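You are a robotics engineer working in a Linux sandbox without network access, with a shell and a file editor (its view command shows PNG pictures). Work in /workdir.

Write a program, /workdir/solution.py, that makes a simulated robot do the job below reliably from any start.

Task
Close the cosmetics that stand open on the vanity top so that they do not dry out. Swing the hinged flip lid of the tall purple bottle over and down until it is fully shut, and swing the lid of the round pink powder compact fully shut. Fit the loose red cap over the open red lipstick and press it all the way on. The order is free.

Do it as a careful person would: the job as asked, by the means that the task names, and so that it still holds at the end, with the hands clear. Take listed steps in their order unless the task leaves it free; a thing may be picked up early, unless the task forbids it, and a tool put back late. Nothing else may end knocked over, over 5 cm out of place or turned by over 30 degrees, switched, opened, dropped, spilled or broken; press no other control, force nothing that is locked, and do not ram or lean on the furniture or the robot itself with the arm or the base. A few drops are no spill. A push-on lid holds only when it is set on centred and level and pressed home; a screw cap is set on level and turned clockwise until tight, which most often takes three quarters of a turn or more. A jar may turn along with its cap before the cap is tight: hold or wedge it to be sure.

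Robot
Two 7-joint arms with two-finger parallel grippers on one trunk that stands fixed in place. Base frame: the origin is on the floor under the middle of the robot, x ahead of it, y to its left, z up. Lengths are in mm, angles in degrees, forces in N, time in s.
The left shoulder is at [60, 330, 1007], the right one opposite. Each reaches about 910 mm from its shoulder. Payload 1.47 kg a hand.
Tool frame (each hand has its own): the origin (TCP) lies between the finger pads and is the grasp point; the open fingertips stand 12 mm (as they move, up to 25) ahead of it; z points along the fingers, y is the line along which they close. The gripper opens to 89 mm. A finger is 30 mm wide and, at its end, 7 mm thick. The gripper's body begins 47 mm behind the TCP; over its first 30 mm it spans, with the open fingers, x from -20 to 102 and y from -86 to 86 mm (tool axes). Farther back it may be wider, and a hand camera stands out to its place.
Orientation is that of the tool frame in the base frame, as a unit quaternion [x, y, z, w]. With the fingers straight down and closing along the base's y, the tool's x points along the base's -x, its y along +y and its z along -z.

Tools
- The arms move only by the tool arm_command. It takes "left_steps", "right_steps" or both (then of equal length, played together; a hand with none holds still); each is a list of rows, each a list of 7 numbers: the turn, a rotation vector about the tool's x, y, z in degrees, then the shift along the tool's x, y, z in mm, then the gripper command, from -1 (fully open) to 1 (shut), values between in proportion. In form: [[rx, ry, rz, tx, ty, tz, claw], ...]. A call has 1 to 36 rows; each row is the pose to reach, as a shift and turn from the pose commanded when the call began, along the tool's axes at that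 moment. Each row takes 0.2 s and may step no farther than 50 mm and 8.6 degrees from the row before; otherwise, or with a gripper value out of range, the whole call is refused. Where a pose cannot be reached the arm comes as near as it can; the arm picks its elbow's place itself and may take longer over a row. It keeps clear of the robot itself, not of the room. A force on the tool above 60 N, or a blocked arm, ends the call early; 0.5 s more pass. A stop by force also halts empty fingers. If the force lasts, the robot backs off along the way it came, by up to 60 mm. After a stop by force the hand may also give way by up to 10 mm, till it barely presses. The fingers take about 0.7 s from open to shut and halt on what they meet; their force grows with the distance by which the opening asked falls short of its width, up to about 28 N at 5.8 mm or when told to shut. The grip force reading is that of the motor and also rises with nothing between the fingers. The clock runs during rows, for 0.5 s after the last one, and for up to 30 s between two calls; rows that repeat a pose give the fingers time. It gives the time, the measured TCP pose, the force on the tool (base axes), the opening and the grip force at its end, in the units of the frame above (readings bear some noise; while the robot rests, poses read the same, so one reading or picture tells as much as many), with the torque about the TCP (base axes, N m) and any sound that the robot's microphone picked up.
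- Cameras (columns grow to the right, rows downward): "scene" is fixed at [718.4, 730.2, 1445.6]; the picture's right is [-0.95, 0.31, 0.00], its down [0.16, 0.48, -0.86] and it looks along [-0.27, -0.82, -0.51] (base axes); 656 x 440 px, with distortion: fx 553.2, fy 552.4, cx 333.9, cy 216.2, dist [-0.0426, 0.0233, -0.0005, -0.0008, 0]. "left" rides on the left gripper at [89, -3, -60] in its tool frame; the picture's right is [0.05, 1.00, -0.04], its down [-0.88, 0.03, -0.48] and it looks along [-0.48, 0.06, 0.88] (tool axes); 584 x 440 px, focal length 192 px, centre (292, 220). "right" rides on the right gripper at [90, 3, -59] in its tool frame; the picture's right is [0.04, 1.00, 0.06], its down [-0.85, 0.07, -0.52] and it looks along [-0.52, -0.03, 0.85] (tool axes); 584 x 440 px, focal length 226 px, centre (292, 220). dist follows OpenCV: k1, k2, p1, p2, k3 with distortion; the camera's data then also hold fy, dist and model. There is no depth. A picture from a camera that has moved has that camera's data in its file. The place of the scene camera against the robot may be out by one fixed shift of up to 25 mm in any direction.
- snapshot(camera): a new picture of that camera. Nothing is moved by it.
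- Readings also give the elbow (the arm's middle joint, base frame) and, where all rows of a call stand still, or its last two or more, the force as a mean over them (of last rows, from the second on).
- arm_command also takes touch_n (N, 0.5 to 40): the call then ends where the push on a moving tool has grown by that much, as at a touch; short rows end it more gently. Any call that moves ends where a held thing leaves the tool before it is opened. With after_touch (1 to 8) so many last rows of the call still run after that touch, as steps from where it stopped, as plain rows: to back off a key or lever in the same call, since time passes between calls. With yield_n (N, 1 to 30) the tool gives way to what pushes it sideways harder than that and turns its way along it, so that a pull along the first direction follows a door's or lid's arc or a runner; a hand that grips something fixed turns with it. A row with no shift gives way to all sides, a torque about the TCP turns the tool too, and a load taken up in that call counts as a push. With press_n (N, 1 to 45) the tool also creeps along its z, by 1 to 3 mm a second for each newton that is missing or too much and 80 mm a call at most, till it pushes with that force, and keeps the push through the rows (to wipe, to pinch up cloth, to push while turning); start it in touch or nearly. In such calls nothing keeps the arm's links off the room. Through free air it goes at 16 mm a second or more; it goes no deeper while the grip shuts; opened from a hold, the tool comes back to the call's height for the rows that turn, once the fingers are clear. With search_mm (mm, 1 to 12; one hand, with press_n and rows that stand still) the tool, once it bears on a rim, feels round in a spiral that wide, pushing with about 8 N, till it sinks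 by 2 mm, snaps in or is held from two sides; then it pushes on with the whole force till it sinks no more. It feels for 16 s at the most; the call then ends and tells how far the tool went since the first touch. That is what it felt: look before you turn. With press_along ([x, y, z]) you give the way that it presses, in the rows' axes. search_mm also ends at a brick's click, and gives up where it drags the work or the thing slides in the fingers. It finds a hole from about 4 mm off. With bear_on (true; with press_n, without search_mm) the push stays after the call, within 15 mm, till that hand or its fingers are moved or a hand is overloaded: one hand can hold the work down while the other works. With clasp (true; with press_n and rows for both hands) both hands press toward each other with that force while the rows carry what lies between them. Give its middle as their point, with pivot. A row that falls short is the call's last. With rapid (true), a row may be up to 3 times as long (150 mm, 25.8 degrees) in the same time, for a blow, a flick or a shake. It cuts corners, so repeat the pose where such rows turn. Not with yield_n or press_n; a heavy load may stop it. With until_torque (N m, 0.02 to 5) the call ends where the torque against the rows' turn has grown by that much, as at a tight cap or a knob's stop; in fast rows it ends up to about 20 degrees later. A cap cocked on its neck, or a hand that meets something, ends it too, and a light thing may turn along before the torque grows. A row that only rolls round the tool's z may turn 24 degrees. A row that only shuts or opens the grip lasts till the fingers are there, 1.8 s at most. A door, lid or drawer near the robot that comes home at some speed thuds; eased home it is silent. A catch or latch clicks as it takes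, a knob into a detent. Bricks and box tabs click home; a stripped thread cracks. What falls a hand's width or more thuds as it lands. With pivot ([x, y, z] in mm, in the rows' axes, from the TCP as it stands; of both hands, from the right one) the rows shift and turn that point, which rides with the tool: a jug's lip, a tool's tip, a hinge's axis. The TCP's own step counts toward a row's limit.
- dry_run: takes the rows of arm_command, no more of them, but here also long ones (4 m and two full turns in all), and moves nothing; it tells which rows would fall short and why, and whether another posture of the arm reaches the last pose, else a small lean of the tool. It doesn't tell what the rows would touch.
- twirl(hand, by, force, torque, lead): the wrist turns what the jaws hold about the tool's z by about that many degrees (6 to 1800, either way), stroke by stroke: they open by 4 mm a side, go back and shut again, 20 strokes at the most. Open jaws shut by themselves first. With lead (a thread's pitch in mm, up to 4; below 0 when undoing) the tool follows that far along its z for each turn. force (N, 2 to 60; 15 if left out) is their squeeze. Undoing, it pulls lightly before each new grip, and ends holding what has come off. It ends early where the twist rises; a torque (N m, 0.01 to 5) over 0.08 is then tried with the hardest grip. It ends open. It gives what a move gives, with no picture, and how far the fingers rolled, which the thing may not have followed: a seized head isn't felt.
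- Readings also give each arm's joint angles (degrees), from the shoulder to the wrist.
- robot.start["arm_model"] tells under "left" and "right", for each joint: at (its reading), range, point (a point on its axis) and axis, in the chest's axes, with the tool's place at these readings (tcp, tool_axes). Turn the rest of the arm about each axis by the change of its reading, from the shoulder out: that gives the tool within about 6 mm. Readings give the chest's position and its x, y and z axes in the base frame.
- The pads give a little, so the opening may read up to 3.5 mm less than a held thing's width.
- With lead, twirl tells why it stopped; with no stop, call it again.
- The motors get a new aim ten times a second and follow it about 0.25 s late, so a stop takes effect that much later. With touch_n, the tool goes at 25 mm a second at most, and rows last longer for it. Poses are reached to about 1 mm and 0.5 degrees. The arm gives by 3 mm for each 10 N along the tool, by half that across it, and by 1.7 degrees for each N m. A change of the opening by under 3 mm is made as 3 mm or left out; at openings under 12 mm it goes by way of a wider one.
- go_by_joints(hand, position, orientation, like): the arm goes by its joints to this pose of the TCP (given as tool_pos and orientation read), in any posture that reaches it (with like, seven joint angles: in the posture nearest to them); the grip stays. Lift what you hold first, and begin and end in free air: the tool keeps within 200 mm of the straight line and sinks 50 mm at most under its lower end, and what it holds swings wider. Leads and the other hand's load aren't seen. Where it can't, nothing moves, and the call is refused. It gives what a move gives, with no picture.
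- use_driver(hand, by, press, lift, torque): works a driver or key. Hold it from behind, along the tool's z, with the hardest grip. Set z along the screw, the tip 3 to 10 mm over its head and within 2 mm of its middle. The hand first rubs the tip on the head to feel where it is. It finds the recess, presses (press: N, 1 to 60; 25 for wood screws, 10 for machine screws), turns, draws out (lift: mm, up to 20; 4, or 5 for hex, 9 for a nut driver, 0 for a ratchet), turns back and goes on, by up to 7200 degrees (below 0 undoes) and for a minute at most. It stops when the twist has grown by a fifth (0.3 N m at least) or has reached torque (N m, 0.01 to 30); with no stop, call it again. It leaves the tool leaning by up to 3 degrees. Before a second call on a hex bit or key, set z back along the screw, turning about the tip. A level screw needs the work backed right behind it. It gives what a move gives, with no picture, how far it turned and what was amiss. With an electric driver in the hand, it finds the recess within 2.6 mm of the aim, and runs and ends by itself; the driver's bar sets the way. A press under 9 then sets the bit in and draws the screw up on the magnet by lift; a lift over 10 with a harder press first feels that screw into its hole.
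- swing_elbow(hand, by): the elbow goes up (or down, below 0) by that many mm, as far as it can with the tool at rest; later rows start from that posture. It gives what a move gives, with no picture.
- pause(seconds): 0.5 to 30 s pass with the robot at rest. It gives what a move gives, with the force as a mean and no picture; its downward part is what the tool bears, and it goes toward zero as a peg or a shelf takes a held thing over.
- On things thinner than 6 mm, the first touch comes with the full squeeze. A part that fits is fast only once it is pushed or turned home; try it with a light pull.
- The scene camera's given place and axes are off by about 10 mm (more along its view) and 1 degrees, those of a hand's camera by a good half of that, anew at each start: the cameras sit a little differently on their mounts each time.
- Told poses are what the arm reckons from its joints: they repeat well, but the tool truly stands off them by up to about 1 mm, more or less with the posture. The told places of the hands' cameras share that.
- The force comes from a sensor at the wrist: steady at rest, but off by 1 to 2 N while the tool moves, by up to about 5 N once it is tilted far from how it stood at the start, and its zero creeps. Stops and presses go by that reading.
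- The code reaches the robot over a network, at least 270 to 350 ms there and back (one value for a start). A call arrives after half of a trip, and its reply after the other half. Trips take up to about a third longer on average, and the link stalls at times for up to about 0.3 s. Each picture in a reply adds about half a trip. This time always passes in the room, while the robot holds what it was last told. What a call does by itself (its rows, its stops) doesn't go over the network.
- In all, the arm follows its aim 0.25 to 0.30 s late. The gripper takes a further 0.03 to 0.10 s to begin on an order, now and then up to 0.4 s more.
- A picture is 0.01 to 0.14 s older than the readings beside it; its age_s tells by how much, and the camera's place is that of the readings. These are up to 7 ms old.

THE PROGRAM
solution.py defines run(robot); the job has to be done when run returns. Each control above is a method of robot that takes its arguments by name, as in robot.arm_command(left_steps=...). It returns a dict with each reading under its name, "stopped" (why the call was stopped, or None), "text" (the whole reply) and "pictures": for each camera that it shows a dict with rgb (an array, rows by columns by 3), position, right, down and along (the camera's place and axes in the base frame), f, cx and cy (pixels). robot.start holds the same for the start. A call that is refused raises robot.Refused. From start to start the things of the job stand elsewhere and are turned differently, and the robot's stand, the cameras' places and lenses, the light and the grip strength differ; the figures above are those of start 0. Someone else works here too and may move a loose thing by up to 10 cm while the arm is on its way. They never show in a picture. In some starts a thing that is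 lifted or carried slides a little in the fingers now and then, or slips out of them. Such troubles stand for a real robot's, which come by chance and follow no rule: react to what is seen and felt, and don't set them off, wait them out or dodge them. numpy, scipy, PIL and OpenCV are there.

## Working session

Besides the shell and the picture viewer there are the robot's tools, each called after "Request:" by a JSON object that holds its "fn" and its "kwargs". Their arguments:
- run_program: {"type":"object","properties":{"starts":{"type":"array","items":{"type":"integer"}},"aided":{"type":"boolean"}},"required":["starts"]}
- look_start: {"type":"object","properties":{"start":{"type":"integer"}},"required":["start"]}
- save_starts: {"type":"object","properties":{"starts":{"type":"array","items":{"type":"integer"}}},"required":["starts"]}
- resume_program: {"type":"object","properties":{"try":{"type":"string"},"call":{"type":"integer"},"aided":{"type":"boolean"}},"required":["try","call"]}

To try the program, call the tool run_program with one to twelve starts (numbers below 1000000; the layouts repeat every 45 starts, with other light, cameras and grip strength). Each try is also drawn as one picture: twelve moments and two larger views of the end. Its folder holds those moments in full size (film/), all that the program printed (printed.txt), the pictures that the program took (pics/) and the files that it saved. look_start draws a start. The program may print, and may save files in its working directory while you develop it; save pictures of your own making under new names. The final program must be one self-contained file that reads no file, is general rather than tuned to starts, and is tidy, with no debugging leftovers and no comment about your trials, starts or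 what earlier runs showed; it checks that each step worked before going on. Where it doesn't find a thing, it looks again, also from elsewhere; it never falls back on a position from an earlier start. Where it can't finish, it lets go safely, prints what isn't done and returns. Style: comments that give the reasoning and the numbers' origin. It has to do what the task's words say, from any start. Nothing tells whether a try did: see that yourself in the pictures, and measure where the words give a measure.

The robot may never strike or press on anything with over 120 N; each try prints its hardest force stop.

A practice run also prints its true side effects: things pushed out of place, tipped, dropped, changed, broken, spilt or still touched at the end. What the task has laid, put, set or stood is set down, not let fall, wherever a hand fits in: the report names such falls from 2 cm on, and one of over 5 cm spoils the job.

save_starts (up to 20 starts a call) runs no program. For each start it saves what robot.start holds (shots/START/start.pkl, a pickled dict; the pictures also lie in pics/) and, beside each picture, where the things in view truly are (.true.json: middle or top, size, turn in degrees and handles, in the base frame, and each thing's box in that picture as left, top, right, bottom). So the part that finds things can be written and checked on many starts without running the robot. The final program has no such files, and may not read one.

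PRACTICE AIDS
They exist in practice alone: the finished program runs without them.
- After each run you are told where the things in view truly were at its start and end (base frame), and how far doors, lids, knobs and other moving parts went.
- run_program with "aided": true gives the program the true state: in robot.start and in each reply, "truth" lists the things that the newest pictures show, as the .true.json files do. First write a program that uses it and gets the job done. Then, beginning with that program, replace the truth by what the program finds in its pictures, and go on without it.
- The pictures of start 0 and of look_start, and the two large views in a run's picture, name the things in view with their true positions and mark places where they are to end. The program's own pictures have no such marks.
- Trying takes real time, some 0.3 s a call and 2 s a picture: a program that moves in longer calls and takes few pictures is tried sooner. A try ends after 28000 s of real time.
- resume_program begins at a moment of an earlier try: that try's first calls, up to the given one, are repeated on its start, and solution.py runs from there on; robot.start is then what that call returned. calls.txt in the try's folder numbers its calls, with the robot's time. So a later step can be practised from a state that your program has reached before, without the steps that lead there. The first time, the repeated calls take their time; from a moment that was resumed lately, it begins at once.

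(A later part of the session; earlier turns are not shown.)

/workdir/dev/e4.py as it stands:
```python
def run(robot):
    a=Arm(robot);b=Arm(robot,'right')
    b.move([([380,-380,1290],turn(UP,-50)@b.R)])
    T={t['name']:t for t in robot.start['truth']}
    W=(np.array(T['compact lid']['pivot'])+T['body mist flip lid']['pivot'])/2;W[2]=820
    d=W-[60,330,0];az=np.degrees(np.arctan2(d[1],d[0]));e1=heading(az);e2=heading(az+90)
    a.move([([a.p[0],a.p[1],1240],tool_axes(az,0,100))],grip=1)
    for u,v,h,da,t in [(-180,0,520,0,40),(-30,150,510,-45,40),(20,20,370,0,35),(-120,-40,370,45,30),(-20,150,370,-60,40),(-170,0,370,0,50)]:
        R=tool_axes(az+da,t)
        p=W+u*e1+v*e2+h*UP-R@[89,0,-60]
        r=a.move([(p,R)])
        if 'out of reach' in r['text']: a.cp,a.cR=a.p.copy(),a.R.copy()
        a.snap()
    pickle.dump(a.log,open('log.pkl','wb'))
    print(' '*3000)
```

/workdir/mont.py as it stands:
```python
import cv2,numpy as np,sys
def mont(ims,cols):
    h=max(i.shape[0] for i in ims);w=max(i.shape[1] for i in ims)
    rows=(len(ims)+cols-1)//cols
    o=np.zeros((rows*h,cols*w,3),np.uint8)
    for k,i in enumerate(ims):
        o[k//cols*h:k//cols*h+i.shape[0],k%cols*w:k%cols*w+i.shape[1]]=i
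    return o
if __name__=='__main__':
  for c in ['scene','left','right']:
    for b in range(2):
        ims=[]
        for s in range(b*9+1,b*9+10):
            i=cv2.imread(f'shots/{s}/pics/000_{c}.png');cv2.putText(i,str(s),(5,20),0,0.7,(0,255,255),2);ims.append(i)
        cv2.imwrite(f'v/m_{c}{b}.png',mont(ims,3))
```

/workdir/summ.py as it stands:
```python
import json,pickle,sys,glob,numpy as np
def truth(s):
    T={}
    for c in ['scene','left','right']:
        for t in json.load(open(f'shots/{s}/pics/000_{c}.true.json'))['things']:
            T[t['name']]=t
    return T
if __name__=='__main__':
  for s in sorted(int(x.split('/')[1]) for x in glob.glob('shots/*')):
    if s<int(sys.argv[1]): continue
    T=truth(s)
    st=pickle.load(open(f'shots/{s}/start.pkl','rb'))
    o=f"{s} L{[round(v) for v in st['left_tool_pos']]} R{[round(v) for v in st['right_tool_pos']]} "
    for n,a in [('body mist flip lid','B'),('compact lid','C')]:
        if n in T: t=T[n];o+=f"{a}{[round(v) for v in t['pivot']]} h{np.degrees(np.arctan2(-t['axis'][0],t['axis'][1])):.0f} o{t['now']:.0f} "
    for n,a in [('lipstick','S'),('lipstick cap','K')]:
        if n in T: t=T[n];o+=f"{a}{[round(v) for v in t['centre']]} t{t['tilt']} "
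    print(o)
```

Request:
{"fn": "run_program", "kwargs": {"starts": [0,1,2,4,5,8,9,12,13,20,26,31], "aided": true}}

```text
start 0: the program ran to its end; ended at 28 s after 14 calls; force stops 0; side effects: none; picture: runs/006_start0/film.png
truly, at the start (base frame, mm): body mist flip lid middle [733.0, 208.0, 1006.0], turned to 137.9 degrees (shut 0.0, open 150.0); compact lid middle [549.0, 237.0, 864.0], turned to 100.0 degrees (shut 0.0, open 120.0); lipstick middle [678.0, 158.0, 852.0], turned -60.0 degrees
truly, at the end (base frame, mm): body mist flip lid middle [733.0, 208.0, 1006.0], turned to 137.9 degrees (shut 0.0, open 150.0); compact lid middle [549.0, 237.0, 864.0], turned to 100.0 degrees (shut 0.0, open 120.0); lipstick middle [678.0, 158.0, 852.0], turned -60.0 degrees; powder compact middle [541.0, 191.0, 824.0], turned -9.0 degrees; lipstick cap middle [558.0, 28.0, 841.0], turned -125.0 degrees; body mist bottle middle [756.0, 186.0, 908.0], turned 48.0 degrees; face wash pump middle [813.0, 146.0, 977.0], slid to -0.0 (shut 0.0, open 14.0); face wash pump bottle middle [820.0, 143.0, 883.0], turned -111.0 degrees; sink faucet lever middle [816.0, 478.0, 940.0], turned to -0.0 degrees (shut 0.0, open 30.0)
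truly, parts that move: body mist flip lid turns from 0 (shut) to 150 (open) degrees: 137.9 at the start, 137.9 to 137.9 on the way, 137.9 at the end; compact lid turns from 0 (shut) to 120 (open) degrees: 100 at the start, 100 to 100 on the way, 100 at the end; sink faucet lever turns from 0 (shut) to 30 (open) degrees: -0 at the start, -0 to -0 on the way, -0 at the end; hand soap pump slides from 0 (shut) to 14 (open) mm: -0 at the start, -0 to -0 on the way, -0 at the end; face wash pump slides from 0 (shut) to 14 (open) mm: -0 at the start, -0 to -0 on the way, -0 at the end; sink drain rod slides from 0 (shut) to 16 (open) mm: -0 at the start, -0 to -0 on the way, -0 at the end; daily lotion pump slides from 0 (shut) to 14 (open) mm: -0 at the start, -0 to -0 on the way, -0 at the end; far vanity top drawer slides from 0 (shut) to 379 (open) mm: 0 at the start, 0 to 0 on the way, 0 at the end

start 1: the program ran to its end; ended at 29 s after 14 calls; force stops 0; side effects: none; picture: runs/006_start1/film.png
truly, at the start (base frame, mm): body mist flip lid middle [725.0, -15.0, 1016.0], turned to 139.0 degrees (shut 0.0, open 150.0); compact lid middle [613.0, 135.0, 876.0], turned to 104.2 degrees (shut 0.0, open 120.0); lipstick middle [614.0, -76.0, 863.0], turned 44.0 degrees; powder compact middle [569.0, 110.0, 835.0], turned -60.0 degrees; lipstick cap middle [541.0, -72.0, 852.0], turned 133.0 degrees
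truly, at the end (base frame, mm): body mist flip lid middle [725.0, -15.0, 1016.0], turned to 139.0 degrees (shut 0.0, open 150.0); compact lid middle [613.0, 135.0, 876.0], turned to 104.2 degrees (shut 0.0, open 120.0); lipstick middle [614.0, -76.0, 863.0], turned 44.0 degrees; powder compact middle [569.0, 110.0, 835.0], turned -60.0 degrees; lipstick cap middle [541.0, -72.0, 852.0], turned 133.0 degrees; body mist bottle middle [733.0, -46.0, 919.0], turned 16.0 degrees; face wash pump middle [838.0, 6.0, 988.0], slid to -0.0 (shut 0.0, open 14.0); face wash pump bottle middle [847.0, 6.0, 894.0], turned -89.0 degrees; hand towel middle [769.0, -220.0, 973.0], its own corners [[886.0, -205.0, 816.0], [640.0, -200.0, 841.0], [661.0, -233.0, 820.0], [904.0, -240.0, 852.0]], 11% lying open
truly, parts that move: body mist flip lid turns from 0 (shut) to 150 (open) degrees: 139 at the start, 139 to 139 on the way, 139 at the end; compact lid turns from 0 (shut) to 120 (open) degrees: 104.2 at the start, 104.2 to 104.2 on the way, 104.2 at the end; hand soap pump slides from 0 (shut) to 14 (open) mm: -0 at the start, -0 to -0 on the way, -0 at the end; sink faucet lever turns from 0 (shut) to 30 (open) degrees: -0 at the start, -0 to -0 on the way, -0 at the end; face wash pump slides from 0 (shut) to 14 (open) mm: -0 at the start, -0 to -0 on the way, -0 at the end; sink drain rod slides from 0 (shut) to 16 (open) mm: -0 at the start, -0 to -0 on the way, -0 at the end; daily lotion pump slides from 0 (shut) to 14 (open) mm: -0 at the start, -0 to -0 on the way, -0 at the end; far vanity top drawer slides from 0 (shut) to 379 (open) mm: 0 at the start, 0 to 0 on the way, 0 at the end

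start 2: the program ran to its end; ended at 30 s after 14 calls; force stops 0; side effects: none; picture: runs/006_start2/film.png
truly, at the start (base frame, mm): body mist flip lid middle [803.0, 94.0, 1017.0], turned to 130.0 degrees (shut 0.0, open 150.0); compact lid middle [539.0, 171.0, 873.0], turned to 92.1 degrees (shut 0.0, open 120.0); lipstick middle [625.0, -17.0, 861.0], turned -159.0 degrees; lipstick cap middle [522.0, 5.0, 850.0], turned -178.0 degrees; powder compact middle [562.0, 138.0, 833.0], turned 35.0 degrees
truly, at the end (base frame, mm): body mist flip lid middle [803.0, 94.0, 1017.0], turned to 130.0 degrees (shut 0.0, open 150.0); compact lid middle [539.0, 171.0, 873.0], turned to 92.1 degrees (shut 0.0, open 120.0); lipstick middle [625.0, -17.0, 861.0], turned -159.0 degrees; powder compact middle [562.0, 138.0, 833.0], turned 35.0 degrees; lipstick cap middle [522.0, 5.0, 850.0], turned -178.0 degrees; body mist bottle middle [785.0, 69.0, 917.0], turned -37.0 degrees; face wash pump middle [839.0, 123.0, 987.0], slid to -0.0 (shut 0.0, open 14.0); hand towel middle [773.0, -80.0, 971.0], its own corners [[886.0, -48.0, 815.0], [642.0, -80.0, 839.0], [667.0, -109.0, 818.0], [909.0, -80.0, 851.0]], 11% lying open; face wash pump bottle middle [847.0, 121.0, 892.0], turned -99.0 degrees; hand soap pump middle [904.0, 251.0, 1044.0], slid to -0.0 (shut 0.0, open 14.0); far vanity top drawer middle [698.0, 79.0, 697.0], slid to 0.0 (shut 0.0, open 379.0); sink faucet lever middle [825.0, 457.0, 949.0], turned to -0.0 degrees (shut 0.0, open 30.0)
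truly, parts that move: body mist flip lid turns from 0 (shut) to 150 (open) degrees: 130 at the start, 130 to 130 on the way, 130 at the end; compact lid turns from 0 (shut) to 120 (open) degrees: 92.1 at the start, 92.1 to 92.1 on the way, 92.1 at the end; hand soap pump slides from 0 (shut) to 14 (open) mm: -0 at the start, -0 to -0 on the way, -0 at the end; face wash pump slides from 0 (shut) to 14 (open) mm: -0 at the start, -0 to -0 on the way, -0 at the end; sink faucet lever turns from 0 (shut) to 30 (open) degrees: -0 at the start, -0 to -0 on the way, -0 at the end; daily lotion pump slides from 0 (shut) to 14 (open) mm: -0 at the start, -0 to -0 on the way, -0 at the end; sink drain rod slides from 0 (shut) to 16 (open) mm: -0 at the start, -0 to -0 on the way, -0 at the end; far vanity top drawer slides from 0 (shut) to 379 (open) mm: 0 at the start, 0 to 0 on the way, 0 at the end

start 4: the program ran to its end; ended at 27 s after 14 calls; force stops 0; side effects: none; picture: runs/006_start4/film.png
truly, at the start (base frame, mm): body mist flip lid middle [773.0, 75.0, 1018.0], turned to 125.2 degrees (shut 0.0, open 150.0); compact lid middle [647.0, 99.0, 871.0], turned to 103.3 degrees (shut 0.0, open 120.0); lipstick middle [591.0, -49.0, 861.0], turned -89.0 degrees; powder compact middle [628.0, 57.0, 833.0], turned -25.0 degrees
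truly, at the end (base frame, mm): body mist flip lid middle [773.0, 75.0, 1018.0], turned to 125.2 degrees (shut 0.0, open 150.0); compact lid middle [647.0, 99.0, 871.0], turned to 103.3 degrees (shut 0.0, open 120.0); lipstick middle [591.0, -49.0, 861.0], turned -89.0 degrees; powder compact middle [628.0, 57.0, 833.0], turned -25.0 degrees; body mist bottle middle [782.0, 47.0, 917.0], turned 18.0 degrees; lipstick cap middle [656.0, -35.0, 850.0], turned -138.0 degrees; hand towel middle [832.0, -158.0, 971.0], its own corners [[949.0, -142.0, 815.0], [703.0, -140.0, 839.0], [724.0, -172.0, 818.0], [967.0, -176.0, 851.0]], 11% lying open
truly, parts that move: body mist flip lid turns from 0 (shut) to 150 (open) degrees: 125.2 at the start, 125.2 to 125.2 on the way, 125.2 at the end; compact lid turns from 0 (shut) to 120 (open) degrees: 103.3 at the start, 103.3 to 103.3 on the way, 103.3 at the end; hand soap pump slides from 0 (shut) to 14 (open) mm: -0 at the start, -0 to -0 on the way, -0 at the end; sink faucet lever turns from 0 (shut) to 30 (open) degrees: -0 at the start, -0 to -0 on the way, -0 at the end; face wash pump slides from 0 (shut) to 14 (open) mm: -0 at the start, -0 to -0 on the way, -0 at the end; daily lotion pump slides from 0 (shut) to 14 (open) mm: -0 at the start, -0 to -0 on the way, -0 at the end; far vanity top drawer slides from 0 (shut) to 379 (open) mm: 0 at the start, 0 to 0 on the way, 0 at the end; sink stopper slides from 0 (shut) to 16 (open) mm: 0 at the start, 0 to 0 on the way, 0 at the end

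start 5: the program ran to its end; ended at 28 s after 14 calls; force stops 0; side effects: none; picture: runs/006_start5/film.png
truly, at the start (base frame, mm): body mist flip lid middle [785.0, 65.0, 1008.0], turned to 137.7 degrees (shut 0.0, open 150.0); compact lid middle [599.0, 212.0, 865.0], turned to 107.3 degrees (shut 0.0, open 120.0); lipstick middle [583.0, 46.0, 854.0], turned -16.0 degrees
truly, at the end (base frame, mm): body mist flip lid middle [785.0, 65.0, 1008.0], turned to 137.7 degrees (shut 0.0, open 150.0); compact lid middle [599.0, 212.0, 865.0], turned to 107.3 degrees (shut 0.0, open 120.0); lipstick middle [583.0, 46.0, 854.0], turned -16.0 degrees; powder compact middle [625.0, 169.0, 826.0], turned 31.0 degrees; lipstick cap middle [636.0, -2.0, 843.0], turned 140.0 degrees; body mist bottle middle [766.0, 39.0, 910.0], turned -35.0 degrees; face wash pump middle [906.0, 112.0, 980.0], slid to -0.0 (shut 0.0, open 14.0); hand towel middle [807.0, -139.0, 964.0], its own corners [[923.0, -116.0, 808.0], [677.0, -128.0, 832.0], [700.0, -159.0, 811.0], [943.0, -150.0, 844.0]], 11% lying open; face wash pump bottle middle [913.0, 117.0, 885.0], turned -56.0 degrees
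truly, parts that move: body mist flip lid turns from 0 (shut) to 150 (open) degrees: 137.7 at the start, 137.7 to 137.7 on the way, 137.7 at the end; compact lid turns from 0 (shut) to 120 (open) degrees: 107.3 at the start, 107.3 to 107.3 on the way, 107.3 at the end; sink faucet lever turns from 0 (shut) to 30 (open) degrees: -0 at the start, -0 to -0 on the way, -0 at the end; hand soap pump slides from 0 (shut) to 14 (open) mm: -0 at the start, -0 to -0 on the way, -0 at the end; face wash pump slides from 0 (shut) to 14 (open) mm: -0 at the start, -0 to -0 on the way, -0 at the end; daily lotion pump slides from 0 (shut) to 14 (open) mm: -0 at the start, -0 to -0 on the way, -0 at the end; sink drain rod slides from 0 (shut) to 16 (open) mm: -0 at the start, -0 to -0 on the way, -0 at the end; far vanity top drawer slides from 0 (shut) to 379 (open) mm: 0 at the start, 0 to 0 on the way, 0 at the end

start 8: the program ran to its end; ended at 17 s after 14 calls; force stops 0; side effects: none; picture: runs/006_start8/film.png
truly, at the start (base frame, mm): body mist flip lid middle [487.0, 657.0, 1013.0], turned to 119.2 degrees (shut 0.0, open 150.0); compact lid middle [321.0, 538.0, 870.0], turned to 94.2 degrees (shut 0.0, open 120.0); lipstick middle [468.0, 478.0, 855.0], turned 86.0 degrees; sink faucet lever middle [307.0, 920.0, 943.0], turned to -0.0 degrees (shut 0.0, open 30.0); face wash pump middle [508.0, 740.0, 980.0], slid to -0.0 (shut 0.0, open 14.0); hand soap pump middle [537.0, 867.0, 1037.0], slid to -0.0 (shut 0.0, open 14.0); sink drain rod middle [359.0, 978.0, 894.0], slid to -0.0 (shut 0.0, open 16.0); mouth rinse cap middle [265.0, 1109.0, 1033.0], turned -106.0 degrees; body mist bottle middle [509.0, 640.0, 911.0], turned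 53.0 degrees; powder compact middle [325.0, 494.0, 827.0], turned 5.0 degrees
truly, at the end (base frame, mm): body mist flip lid middle [487.0, 657.0, 1013.0], turned to 119.2 degrees (shut 0.0, open 150.0); compact lid middle [321.0, 538.0, 870.0], turned to 94.2 degrees (shut 0.0, open 120.0); lipstick middle [468.0, 478.0, 855.0], turned 86.0 degrees; sink faucet lever middle [307.0, 920.0, 943.0], turned to -0.0 degrees (shut 0.0, open 30.0); face wash pump middle [508.0, 740.0, 980.0], slid to -0.0 (shut 0.0, open 14.0); hand soap pump middle [537.0, 867.0, 1037.0], slid to -0.0 (shut 0.0, open 14.0)
truly, parts that move: body mist flip lid turns from 0 (shut) to 150 (open) degrees: 119.2 at the start, 119.2 to 119.2 on the way, 119.2 at the end; compact lid turns from 0 (shut) to 120 (open) degrees: 94.2 at the start, 94.2 to 94.2 on the way, 94.2 at the end; sink faucet lever turns from 0 (shut) to 30 (open) degrees: -0 at the start, -0 to -0 on the way, -0 at the end; face wash pump slides from 0 (shut) to 14 (open) mm: -0 at the start, -0 to -0 on the way, -0 at the end; hand soap pump slides from 0 (shut) to 14 (open) mm: -0 at the start, -0 to -0 on the way, -0 at the end; sink drain rod slides from 0 (shut) to 16 (open) mm: -0 at the start, -0 to -0 on the way, -0 at the end

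start 9: the program ran to its end; ended at 28 s after 14 calls; force stops 0; side effects: none; picture: runs/006_start9/film.png
truly, at the start (base frame, mm): body mist flip lid middle [800.0, -25.0, 1013.0], turned to 121.9 degrees (shut 0.0, open 150.0); compact lid middle [570.0, 98.0, 867.0], turned to 96.5 degrees (shut 0.0, open 120.0); lipstick middle [669.0, -62.0, 855.0], turned -23.0 degrees; lipstick cap middle [537.0, 24.0, 844.0], turned 144.0 degrees; hand towel middle [750.0, -184.0, 965.0], its own corners [[867.0, -169.0, 809.0], [620.0, -165.0, 833.0], [641.0, -197.0, 812.0], [884.0, -203.0, 845.0]], 11% lying open
truly, at the end (base frame, mm): body mist flip lid middle [800.0, -25.0, 1013.0], turned to 121.9 degrees (shut 0.0, open 150.0); compact lid middle [570.0, 98.0, 867.0], turned to 96.5 degrees (shut 0.0, open 120.0); lipstick middle [669.0, -62.0, 855.0], turned -23.0 degrees; lipstick cap middle [537.0, 24.0, 844.0], turned 144.0 degrees; powder compact middle [602.0, 69.0, 827.0], turned 47.0 degrees; body mist bottle middle [778.0, -44.0, 911.0], turned -49.0 degrees; face wash pump middle [888.0, 70.0, 980.0], slid to -0.0 (shut 0.0, open 14.0); hand towel middle [750.0, -184.0, 965.0], its own corners [[867.0, -169.0, 809.0], [620.0, -165.0, 833.0], [641.0, -197.0, 812.0], [884.0, -203.0, 845.0]], 11% lying open; face wash pump bottle middle [896.0, 72.0, 886.0], turned -73.0 degrees; daily lotion pump middle [943.0, -21.0, 1024.0], slid to -0.0 (shut 0.0, open 14.0); far vanity top drawer middle [699.0, -16.0, 690.0], slid to 0.0 (shut 0.0, open 379.0)
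truly, parts that move: body mist flip lid turns from 0 (shut) to 150 (open) degrees: 121.9 at the start, 121.9 to 121.9 on the way, 121.9 at the end; compact lid turns from 0 (shut) to 120 (open) degrees: 96.5 at the start, 96.5 to 96.5 on the way, 96.5 at the end; face wash pump slides from 0 (shut) to 14 (open) mm: -0 at the start, -0 to -0 on the way, -0 at the end; hand soap pump slides from 0 (shut) to 14 (open) mm: -0 at the start, -0 to -0 on the way, -0 at the end; sink faucet lever turns from 0 (shut) to 30 (open) degrees: -0 at the start, -0 to -0 on the way, -0 at the end; daily lotion pump slides from 0 (shut) to 14 (open) mm: -0 at the start, -0 to -0 on the way, -0 at the end; sink drain rod slides from 0 (shut) to 16 (open) mm: -0 at the start, -0 to -0 on the way, -0 at the end; far vanity top drawer slides from 0 (shut) to 379 (open) mm: 0 at the start, 0 to 0 on the way, 0 at the end

start 12: the program ran to its end; ended at 16 s after 14 calls; force stops 0; side effects: none; picture: runs/006_start12/film.png
truly, at the start (base frame, mm): body mist flip lid middle [475.0, 526.0, 1013.0], turned to 125.1 degrees (shut 0.0, open 150.0); compact lid middle [344.0, 478.0, 868.0], turned to 92.4 degrees (shut 0.0, open 120.0); lipstick middle [538.0, 390.0, 856.0], turned 12.0 degrees; body mist bottle middle [495.0, 505.0, 912.0], turned 43.0 degrees; powder compact middle [384.0, 481.0, 828.0], turned 94.0 degrees; lipstick cap middle [430.0, 357.0, 845.0], turned -118.0 degrees; face wash pump middle [621.0, 636.0, 982.0], slid to -0.0 (shut 0.0, open 14.0); hand towel middle [680.0, 415.0, 966.0], its own corners [[754.0, 508.0, 810.0], [574.0, 339.0, 834.0], [611.0, 330.0, 813.0], [790.0, 495.0, 846.0]], 11% lying open; daily lotion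 pump middle [690.0, 599.0, 1026.0], slid to -0.0 (shut 0.0, open 14.0)
truly, at the end (base frame, mm): body mist flip lid middle [475.0, 526.0, 1013.0], turned to 125.1 degrees (shut 0.0, open 150.0); compact lid middle [344.0, 478.0, 868.0], turned to 92.4 degrees (shut 0.0, open 120.0); lipstick middle [538.0, 390.0, 856.0], turned 12.0 degrees; body mist bottle middle [495.0, 505.0, 912.0], turned 43.0 degrees; powder compact middle [384.0, 481.0, 828.0], turned 94.0 degrees; lipstick cap middle [430.0, 357.0, 845.0], turned -118.0 degrees; face wash pump middle [621.0, 636.0, 982.0], slid to -0.0 (shut 0.0, open 14.0); daily lotion pump middle [690.0, 599.0, 1026.0], slid to -0.0 (shut 0.0, open 14.0); hand towel middle [680.0, 415.0, 966.0], its own corners [[754.0, 508.0, 810.0], [574.0, 339.0, 834.0], [611.0, 330.0, 813.0], [790.0, 495.0, 846.0]], 11% lying open
truly, parts that move: body mist flip lid turns from 0 (shut) to 150 (open) degrees: 125.1 at the start, 125.1 to 125.1 on the way, 125.1 at the end; compact lid turns from 0 (shut) to 120 (open) degrees: 92.4 at the start, 92.4 to 92.4 on the way, 92.4 at the end; face wash pump slides from 0 (shut) to 14 (open) mm: -0 at the start, -0 to -0 on the way, -0 at the end; daily lotion pump slides from 0 (shut) to 14 (open) mm: -0 at the start, -0 to -0 on the way, -0 at the end

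start 13: the program ran to its end; ended at 29 s after 14 calls; force stops 0; side effects: none; picture: runs/006_start13/film.png
truly, at the start (base frame, mm): body mist flip lid middle [824.0, 48.0, 1015.0], turned to 135.2 degrees (shut 0.0, open 150.0); compact lid middle [644.0, 180.0, 876.0], turned to 93.3 degrees (shut 0.0, open 120.0); lipstick middle [709.0, 52.0, 860.0], turned -129.0 degrees
truly, at the end (base frame, mm): body mist flip lid middle [824.0, 48.0, 1015.0], turned to 135.2 degrees (shut 0.0, open 150.0); compact lid middle [644.0, 180.0, 876.0], turned to 93.3 degrees (shut 0.0, open 120.0); lipstick middle [709.0, 52.0, 860.0], turned -129.0 degrees; powder compact middle [617.0, 147.0, 833.0], turned -39.0 degrees; face wash pump middle [849.0, 70.0, 986.0], slid to -0.0 (shut 0.0, open 14.0); body mist bottle middle [802.0, 26.0, 916.0], turned -44.0 degrees; lipstick cap middle [596.0, -80.0, 849.0], turned -144.0 degrees; face wash pump bottle middle [856.0, 73.0, 891.0], turned -67.0 degrees; hand soap pump middle [952.0, 108.0, 1043.0], slid to -0.0 (shut 0.0, open 14.0); daily lotion pump middle [909.0, -33.0, 1030.0], slid to -0.0 (shut 0.0, open 14.0); sink faucet lever middle [910.0, 335.0, 948.0], turned to -0.0 degrees (shut 0.0, open 30.0); hand towel middle [773.0, -186.0, 970.0], its own corners [[890.0, -173.0, 814.0], [644.0, -165.0, 838.0], [664.0, -198.0, 817.0], [908.0, -208.0, 850.0]], 11% lying open; hand soap pump bottle middle [960.0, 105.0, 920.0], turned -110.0 degrees; daily lotion pump bottle middle [915.0, -38.0, 913.0], turned -134.0 degrees
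truly, parts that move: body mist flip lid turns from 0 (shut) to 150 (open) degrees: 135.2 at the start, 135.2 to 135.2 on the way, 135.2 at the end; compact lid turns from 0 (shut) to 120 (open) degrees: 93.3 at the start, 93.3 to 93.3 on the way, 93.3 at the end; face wash pump slides from 0 (shut) to 14 (open) mm: -0 at the start, -0 to -0 on the way, -0 at the end; sink faucet lever turns from 0 (shut) to 30 (open) degrees: -0 at the start, -0 to -0 on the way, -0 at the end; hand soap pump slides from 0 (shut) to 14 (open) mm: -0 at the start, -0 to -0 on the way, -0 at the end; daily lotion pump slides from 0 (shut) to 14 (open) mm: -0 at the start, -0 to -0 on the way, -0 at the end; sink drain rod slides from 0 (shut) to 16 (open) mm: -0 at the start, -0 to -0 on the way, -0 at the end; far vanity top drawer slides from 0 (shut) to 379 (open) mm: 0 at the start, 0 to 0 on the way, 0 at the end

start 20: the program ran to its end; ended at 29 s after 14 calls; force stops 0; side effects: none; picture: runs/006_start20/film.png
truly, at the start (base frame, mm): body mist flip lid middle [813.0, 171.0, 1018.0], turned to 130.0 degrees (shut 0.0, open 150.0); compact lid middle [543.0, 252.0, 879.0], turned to 93.1 degrees (shut 0.0, open 120.0); lipstick middle [599.0, 4.0, 862.0], turned 150.0 degrees; lipstick cap middle [584.0, 113.0, 851.0], turned 177.0 degrees
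truly, at the end (base frame, mm): body mist flip lid middle [813.0, 171.0, 1018.0], turned to 130.0 degrees (shut 0.0, open 150.0); compact lid middle [543.0, 252.0, 879.0], turned to 93.1 degrees (shut 0.0, open 120.0); lipstick middle [599.0, 4.0, 862.0], turned 150.0 degrees; powder compact middle [565.0, 212.0, 835.0], turned 29.0 degrees; lipstick cap middle [584.0, 113.0, 851.0], turned 177.0 degrees; body mist bottle middle [840.0, 156.0, 918.0], turned 60.0 degrees; face wash pump middle [904.0, 237.0, 987.0], slid to -0.0 (shut 0.0, open 14.0); hand towel middle [815.0, -42.0, 972.0], its own corners [[928.0, -7.0, 816.0], [684.0, -45.0, 840.0], [711.0, -73.0, 819.0], [951.0, -38.0, 852.0]], 11% lying open; face wash pump bottle middle [911.0, 233.0, 893.0], turned -121.0 degrees; sink faucet lever middle [852.0, 497.0, 950.0], turned to -0.0 degrees (shut 0.0, open 30.0); hand soap pump middle [948.0, 320.0, 1044.0], slid to -0.0 (shut 0.0, open 14.0)
truly, parts that move: body mist flip lid turns from 0 (shut) to 150 (open) degrees: 130 at the start, 130 to 130 on the way, 130 at the end; compact lid turns from 0 (shut) to 120 (open) degrees: 93.1 at the start, 93.1 to 93.1 on the way, 93.1 at the end; hand soap pump slides from 0 (shut) to 14 (open) mm: -0 at the start, -0 to -0 on the way, -0 at the end; sink faucet lever turns from 0 (shut) to 30 (open) degrees: -0 at the start, -0 to -0 on the way, -0 at the end; face wash pump slides from 0 (shut) to 14 (open) mm: -0 at the start, -0 to -0 on the way, -0 at the end; sink drain rod slides from 0 (shut) to 16 (open) mm: -0 at the start, -0 to -0 on the way, -0 at the end; daily lotion pump slides from 0 (shut) to 14 (open) mm: -0 at the start, -0 to -0 on the way, -0 at the end; far vanity top drawer slides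 from 0 (shut) to 379 (open) mm: 0 at the start, 0 to 0 on the way, 0 at the end

start 26: the program ran to its end; ended at 28 s after 14 calls; force stops 0; side effects: none; picture: runs/006_start26/film.png
truly, at the start (base frame, mm): body mist flip lid middle [767.0, 21.0, 1014.0], turned to 130.0 degrees (shut 0.0, open 150.0); compact lid middle [672.0, 45.0, 870.0], turned to 104.8 degrees (shut 0.0, open 120.0); lipstick middle [740.0, -169.0, 859.0], turned 67.0 degrees; lipstick cap middle [582.0, -56.0, 848.0], turned -179.0 degrees
truly, at the end (base frame, mm): body mist flip lid middle [767.0, 21.0, 1014.0], turned to 130.0 degrees (shut 0.0, open 150.0); compact lid middle [672.0, 45.0, 870.0], turned to 104.8 degrees (shut 0.0, open 120.0); lipstick middle [740.0, -169.0, 859.0], turned 67.0 degrees; powder compact middle [632.0, 16.0, 831.0], turned -55.0 degrees; lipstick cap middle [582.0, -56.0, 848.0], turned -179.0 degrees; body mist bottle middle [774.0, -9.0, 915.0], turned 14.0 degrees; face wash pump middle [846.0, -45.0, 984.0], slid to -0.0 (shut 0.0, open 14.0); face wash pump bottle middle [850.0, -52.0, 890.0], turned -147.0 degrees; hand soap pump middle [949.0, 40.0, 1041.0], slid to -0.0 (shut 0.0, open 14.0); hand towel middle [771.0, -238.0, 969.0], its own corners [[888.0, -227.0, 812.0], [642.0, -215.0, 836.0], [662.0, -248.0, 816.0], [905.0, -262.0, 848.0]], 11% lying open; sink faucet lever middle [916.0, 281.0, 946.0], turned to -0.0 degrees (shut 0.0, open 30.0); hand soap pump bottle middle [956.0, 43.0, 918.0], turned -71.0 degrees
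truly, parts that move: body mist flip lid turns from 0 (shut) to 150 (open) degrees: 130 at the start, 130 to 130 on the way, 130 at the end; compact lid turns from 0 (shut) to 120 (open) degrees: 104.8 at the start, 104.8 to 104.8 on the way, 104.8 at the end; face wash pump slides from 0 (shut) to 14 (open) mm: -0 at the start, -0 to -0 on the way, -0 at the end; hand soap pump slides from 0 (shut) to 14 (open) mm: -0 at the start, -0 to -0 on the way, -0 at the end; sink faucet lever turns from 0 (shut) to 30 (open) degrees: -0 at the start, -0 to -0 on the way, -0 at the end; sink drain rod slides from 0 (shut) to 16 (open) mm: -0 at the start, -0 to -0 on the way, -0 at the end; daily lotion pump slides from 0 (shut) to 14 (open) mm: -0 at the start, -0 to -0 on the way, -0 at the end; far vanity top drawer slides from 0 (shut) to 379 (open) mm: 0 at the start, 0 to 0 on the way, 0 at the end

start 31: the program ran to its end; ended at 29 s after 14 calls; force stops 0; side effects: none; picture: runs/006_start31/film.png
truly, at the start (base frame, mm): body mist flip lid middle [734.0, 71.0, 999.0], turned to 136.1 degrees (shut 0.0, open 150.0); compact lid middle [628.0, 172.0, 853.0], turned to 107.2 degrees (shut 0.0, open 120.0); lipstick middle [614.0, -30.0, 845.0], turned -177.0 degrees; lipstick cap middle [596.0, 31.0, 834.0], turned -123.0 degrees
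truly, at the end (base frame, mm): body mist flip lid middle [734.0, 71.0, 999.0], turned to 136.1 degrees (shut 0.0, open 150.0); compact lid middle [628.0, 172.0, 853.0], turned to 107.2 degrees (shut 0.0, open 120.0); lipstick middle [614.0, -30.0, 845.0], turned -177.0 degrees; lipstick cap middle [596.0, 31.0, 834.0], turned -123.0 degrees; powder compact middle [657.0, 135.0, 817.0], turned 38.0 degrees; body mist bottle middle [756.0, 49.0, 901.0], turned 45.0 degrees; face wash pump middle [850.0, 120.0, 970.0], slid to -0.0 (shut 0.0, open 14.0); face wash pump bottle middle [854.0, 113.0, 876.0], turned -152.0 degrees; daily lotion pump middle [941.0, 64.0, 1014.0], slid to -0.0 (shut 0.0, open 14.0)
truly, parts that move: body mist flip lid turns from 0 (shut) to 150 (open) degrees: 136.1 at the start, 136.1 to 136.1 on the way, 136.1 at the end; compact lid turns from 0 (shut) to 120 (open) degrees: 107.2 at the start, 107.2 to 107.2 on the way, 107.2 at the end; face wash pump slides from 0 (shut) to 14 (open) mm: -0 at the start, -0 to -0 on the way, -0 at the end; sink faucet lever turns from 0 (shut) to 30 (open) degrees: -0 at the start, -0 to -0 on the way, -0 at the end; hand soap pump slides from 0 (shut) to 14 (open) mm: -0 at the start, -0 to -0 on the way, -0 at the end; daily lotion pump slides from 0 (shut) to 14 (open) mm: -0 at the start, -0 to -0 on the way, -0 at the end; far vanity top drawer slides from 0 (shut) to 379 (open) mm: 0 at the start, 0 to 0 on the way, 0 at the end; sink drain rod slides from 0 (shut) to 16 (open) mm: -0 at the start, -0 to -0 on the way, -0 at the end
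```

```bash
cd /workdir
grep -c "out of reach" runs/006*/printed.txt | tr '\n' ' '; cut -c1-300 runs/006_start8/printed.txt | head -4;  cut -c1-300 runs/006_start12/printed.txt | head -3
cat > t2.py <<'E'
import pickle,glob,numpy as np,cv2
from summ import truth
def alltruth(s):
    T=truth(s)
    for d in glob.glob(f'runs/00[36]_start{s}/log.pkl'):
        for l in pickle.load(open(d,'rb')):
            T.update({t['name']:t for t in l['truth']})
    return T
def frame(T):
    c=np.array(T['hand towel']['own_corners'])[:,:2]
    d=c[0]+c[3]-c[1]-c[2];yaw=np.arctan2(d[1],d[0])-np.radians(3.45)
    return c.mean(0),yaw
if __name__=='__main__':
  for s in range(32):
    T=alltruth(s)
    if 'hand towel' not in T: continue
    o,yaw=frame(T);M=np.array([[np.cos(yaw),np.sin(yaw)],[-np.sin(yaw),np.cos(yaw)]])
    out=f'{s} {np.degrees(yaw):.1f} '
    for n,a in [('sink faucet lever','fau'),('far vanity top drawer','dr'),('face wash pump','FW'),('hand soap pump','HS'),('daily lotion pump','DL'),('body mist bottle','B'),('powder compact','C'),('lipstick','S'),('lipstick cap','K')]:
        if n in T: out+=a+'%d,%d '%tuple(M@(np.array(T[n]['centre'][:2])-o))
    print(out)
E
python3 t2.py
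```

```text
runs/006_start0/printed.txt:0 runs/006_start1/printed.txt:0 runs/006_start12/printed.txt:7 runs/006_start13/printed.txt:1 runs/006_start2/printed.txt:0 runs/006_start20/printed.txt:0 runs/006_start26/printed.txt:2 runs/006_start31/printed.txt:0 runs/006_start4/printed.txt:1 runs/006_start5/printed.txt:0 runs/006_start8/printed.txt:7 runs/006_start9/printed.txt:0   mv t=3.1 p=[ 379.8 -380.6 1289.7] err=[-0.2 -0.6 -0.3] 0.35 F=[ 0.1  0.5 -0.2] w=88.7 q=[  26.  -15.  -25.   74.   -7.  119. -132.] stop=None []
  mv t=7.0 p=[ 186.   709.1 1230.6] err=[-0.6 -0.9 -9.4] 18.14 F=[-0.1  0.3  0. ] w=0.0 q=[-175.  -37.   59.   77.   36.  119.  176.] stop=None ['left hand out of reach, approached as far as the arm can: row 14 (row 14: joint 1, 7 at its end (1 is at the shoulder); short by 3.0 mm and 4.0 degrees)']
  mv t=8.1 p=[ 185.6  705.2 1230.2] err=[-55.4 240.1  -6.6] 121.32 F=[-0.1  0.   0.1] w=0.0 q=[-175.  -39.   57.   78.   38.  120.  175.] stop=None ['left hand out of reach, approached as far as the arm can: row 1 (row 1: joint 1, 7 at its end (1 is at the shoulder); short by 13.0 mm and 6.0 degrees
  mv t=9.7 p=[ 186.   704.5 1229.8] err=[-79.9   7.5   3. ] 81.02 F=[0.  0.1 0. ] w=0.0 q=[-175.  -38.   57.   78.   37.  120.  176.] stop=None ['left hand out of reach, approached as far as the arm can: row 1 (row 1: joint 1, 7 at its end (1 is at the shoulder); short by 7.0 mm and 7.0 degrees)']
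  mv t=3.3 p=[ 380.2 -380.1 1289.8] err=[ 0.2 -0.1 -0.2] 0.13 F=[0.  0.2 0. ] w=88.9 q=[  24.  -15.  -23.   74.   -6.  119. -132.] stop=None []
  mv t=7.1 p=[ 327.   457.9 1236.4] err=[ 0.2  0.  -3.6] 5.67 F=[-0.1  0.  -0.2] w=0.0 q=[-162.  -70.   21.   84.   53.  155.  175.] stop=None ["left hand out of reach, approached as far as the arm can: row 15 (row 15: the arm would meet the robot's body; short by 4.0 mm and 6.0 degrees)"]
  mv t=8.2 p=[ 327.   458.  1236.4] err=[100.2  49.6  -0.4] 110.88 F=[ 0.  -0.1 -0.3] w=0.0 q=[-162.  -70.   21.   84.   53.  155.  175.] stop=None ["left hand out of reach, approached as far as the arm can: row 1 (row 1: the arm would meet the robot's body; short by 7.0 mm and 7.0 degrees)"]
0 6.3 fau82,531 dr-67,162 FW43,202 HS201,347 DL184,192 B-9,248 C-222,276 S-89,228 K-223,112 
1 -4.9 fau82,532 dr-67,162 FW45,230 HS156,327 DL130,118 B-54,169 C-230,311 S-170,129 K-243,127 
2 3.7 fau83,531 dr-67,162 FW75,197 HS149,321 DL186,184 B18,147 C-199,230 S-146,71 K-248,100 
4 -4.2 fau83,531 dr-67,163 FW126,219 HS145,303 DL178,160 B-68,200 C-222,198 S-251,90 K-188,109 
5 -1.0 fau82,531 dr-68,162 FW90,251 HS182,344 DL114,136 B-47,176 C-191,303 S-230,180 K-177,133 
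6 -2.2 fau80,532 dr-68,162 FW81,221 HS189,285 DL159,164 B-19,223 C-210,222 S-105,213 K-211,89 
9 -4.6 fau83,531 dr-67,162 FW114,263 HS195,283 DL176,177 B13,141 C-170,239 S-93,114 K-232,189 
11 2.6 S-208,65 K-216,188 
12 39.5 FW91,207 DL121,134 B-89,186 C-190,238 S-129,70 K-233,113 
13 -5.6 fau82,531 dr-68,162 FW47,261 HS146,309 DL117,165 B4,213 C-190,316 S-90,230 K-189,88 
17 -6.0 S-171,92 K-197,136 
20 5.1 fau81,532 dr-68,162 FW109,268 HS161,347 DL160,154 B38,194 C-229,274 S-214,64 K-219,174 
23 -3.7 S-88,253 K-197,102 
26 -6.5 fau82,531 dr-68,162 FW49,199 HS142,295 DL182,151 B-26,227 C-170,236 S-41,64 K-211,159 
28 -4.3 S-70,249 K-197,127 
31 2.1 fau82,532 dr-68,162 FW20,250 HS177,276 DL109,190 B-75,182 C-171,272 S-220,108 K-236,170 
```

```bash
cd /workdir
python3 - <<'E'
import pickle,cv2
from mont import mont
ims=[]
for s,ks in [(1,[0,1,2]),(2,[0,1,3]),(13,[0,1,4])]:
    L=pickle.load(open(f'runs/006_start{s}/log.pkl','rb'))
    for k in ks: ims.append(L[k]['pic']['rgb'][...,::-1])
cv2.imwrite('v/log.png',mont(ims,3))
E
grep -h "out of reach" runs/006_start{4,13,26}/printed.txt | cut -c1-330
```

```text
  mv t=11.5 p=[ 716.4  250.2 1227.7] err=[-8.5 -3.   0.9] 1.27 F=[-1.1 -0.7  0.4] w=0.0 q=[ -2.  45. -26.  20.  60. 101. -64.] stop=None ['left hand out of reach, approached as far as the arm can: row 7 (row 7: the arm is stretched; short by 8.0 mm and 1.0 degrees)']
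  mv t=12.4 p=[ 723.2  280.4 1226.1] err=[-10.2  -4.9  -0.7] 2.05 F=[ 0.4  0.2 -0.6] w=0.0 q=[ -8.  42.  -4.  25.  40.  96. -62.] stop=None ['left hand out of reach, approached as far as the arm can: row 7 (row 7: the arm is stretched; short by 11.0 mm and 2.0 degrees)']
  mv t=11.7 p=[ 720.7  191.4 1227. ] err=[-21.4  -7.    0.2] 4.50 F=[ 1.6 -0.3  1.3] w=0.0 q=[  3.  46. -19.  20.  53.  97. -59.] stop=None ['left hand out of reach, approached as far as the arm can: row 7 (row 7: the arm is stretched; short by 22.0 mm and 4.0 degrees)']
  mv t=23.3 p=[ 750.8  190.4 1087.2] err=[-7.9 -5.4  0.4] 3.89 F=[ 1.7 -0.2  1.3] w=0.0 q=[  4.  57. -28.  23.  64.  99. -81.] stop=None ['left hand out of reach, approached as far as the arm can: row 15 (row 15: the arm is stretched; short by 10.0 mm and 3.0 degrees)']
```

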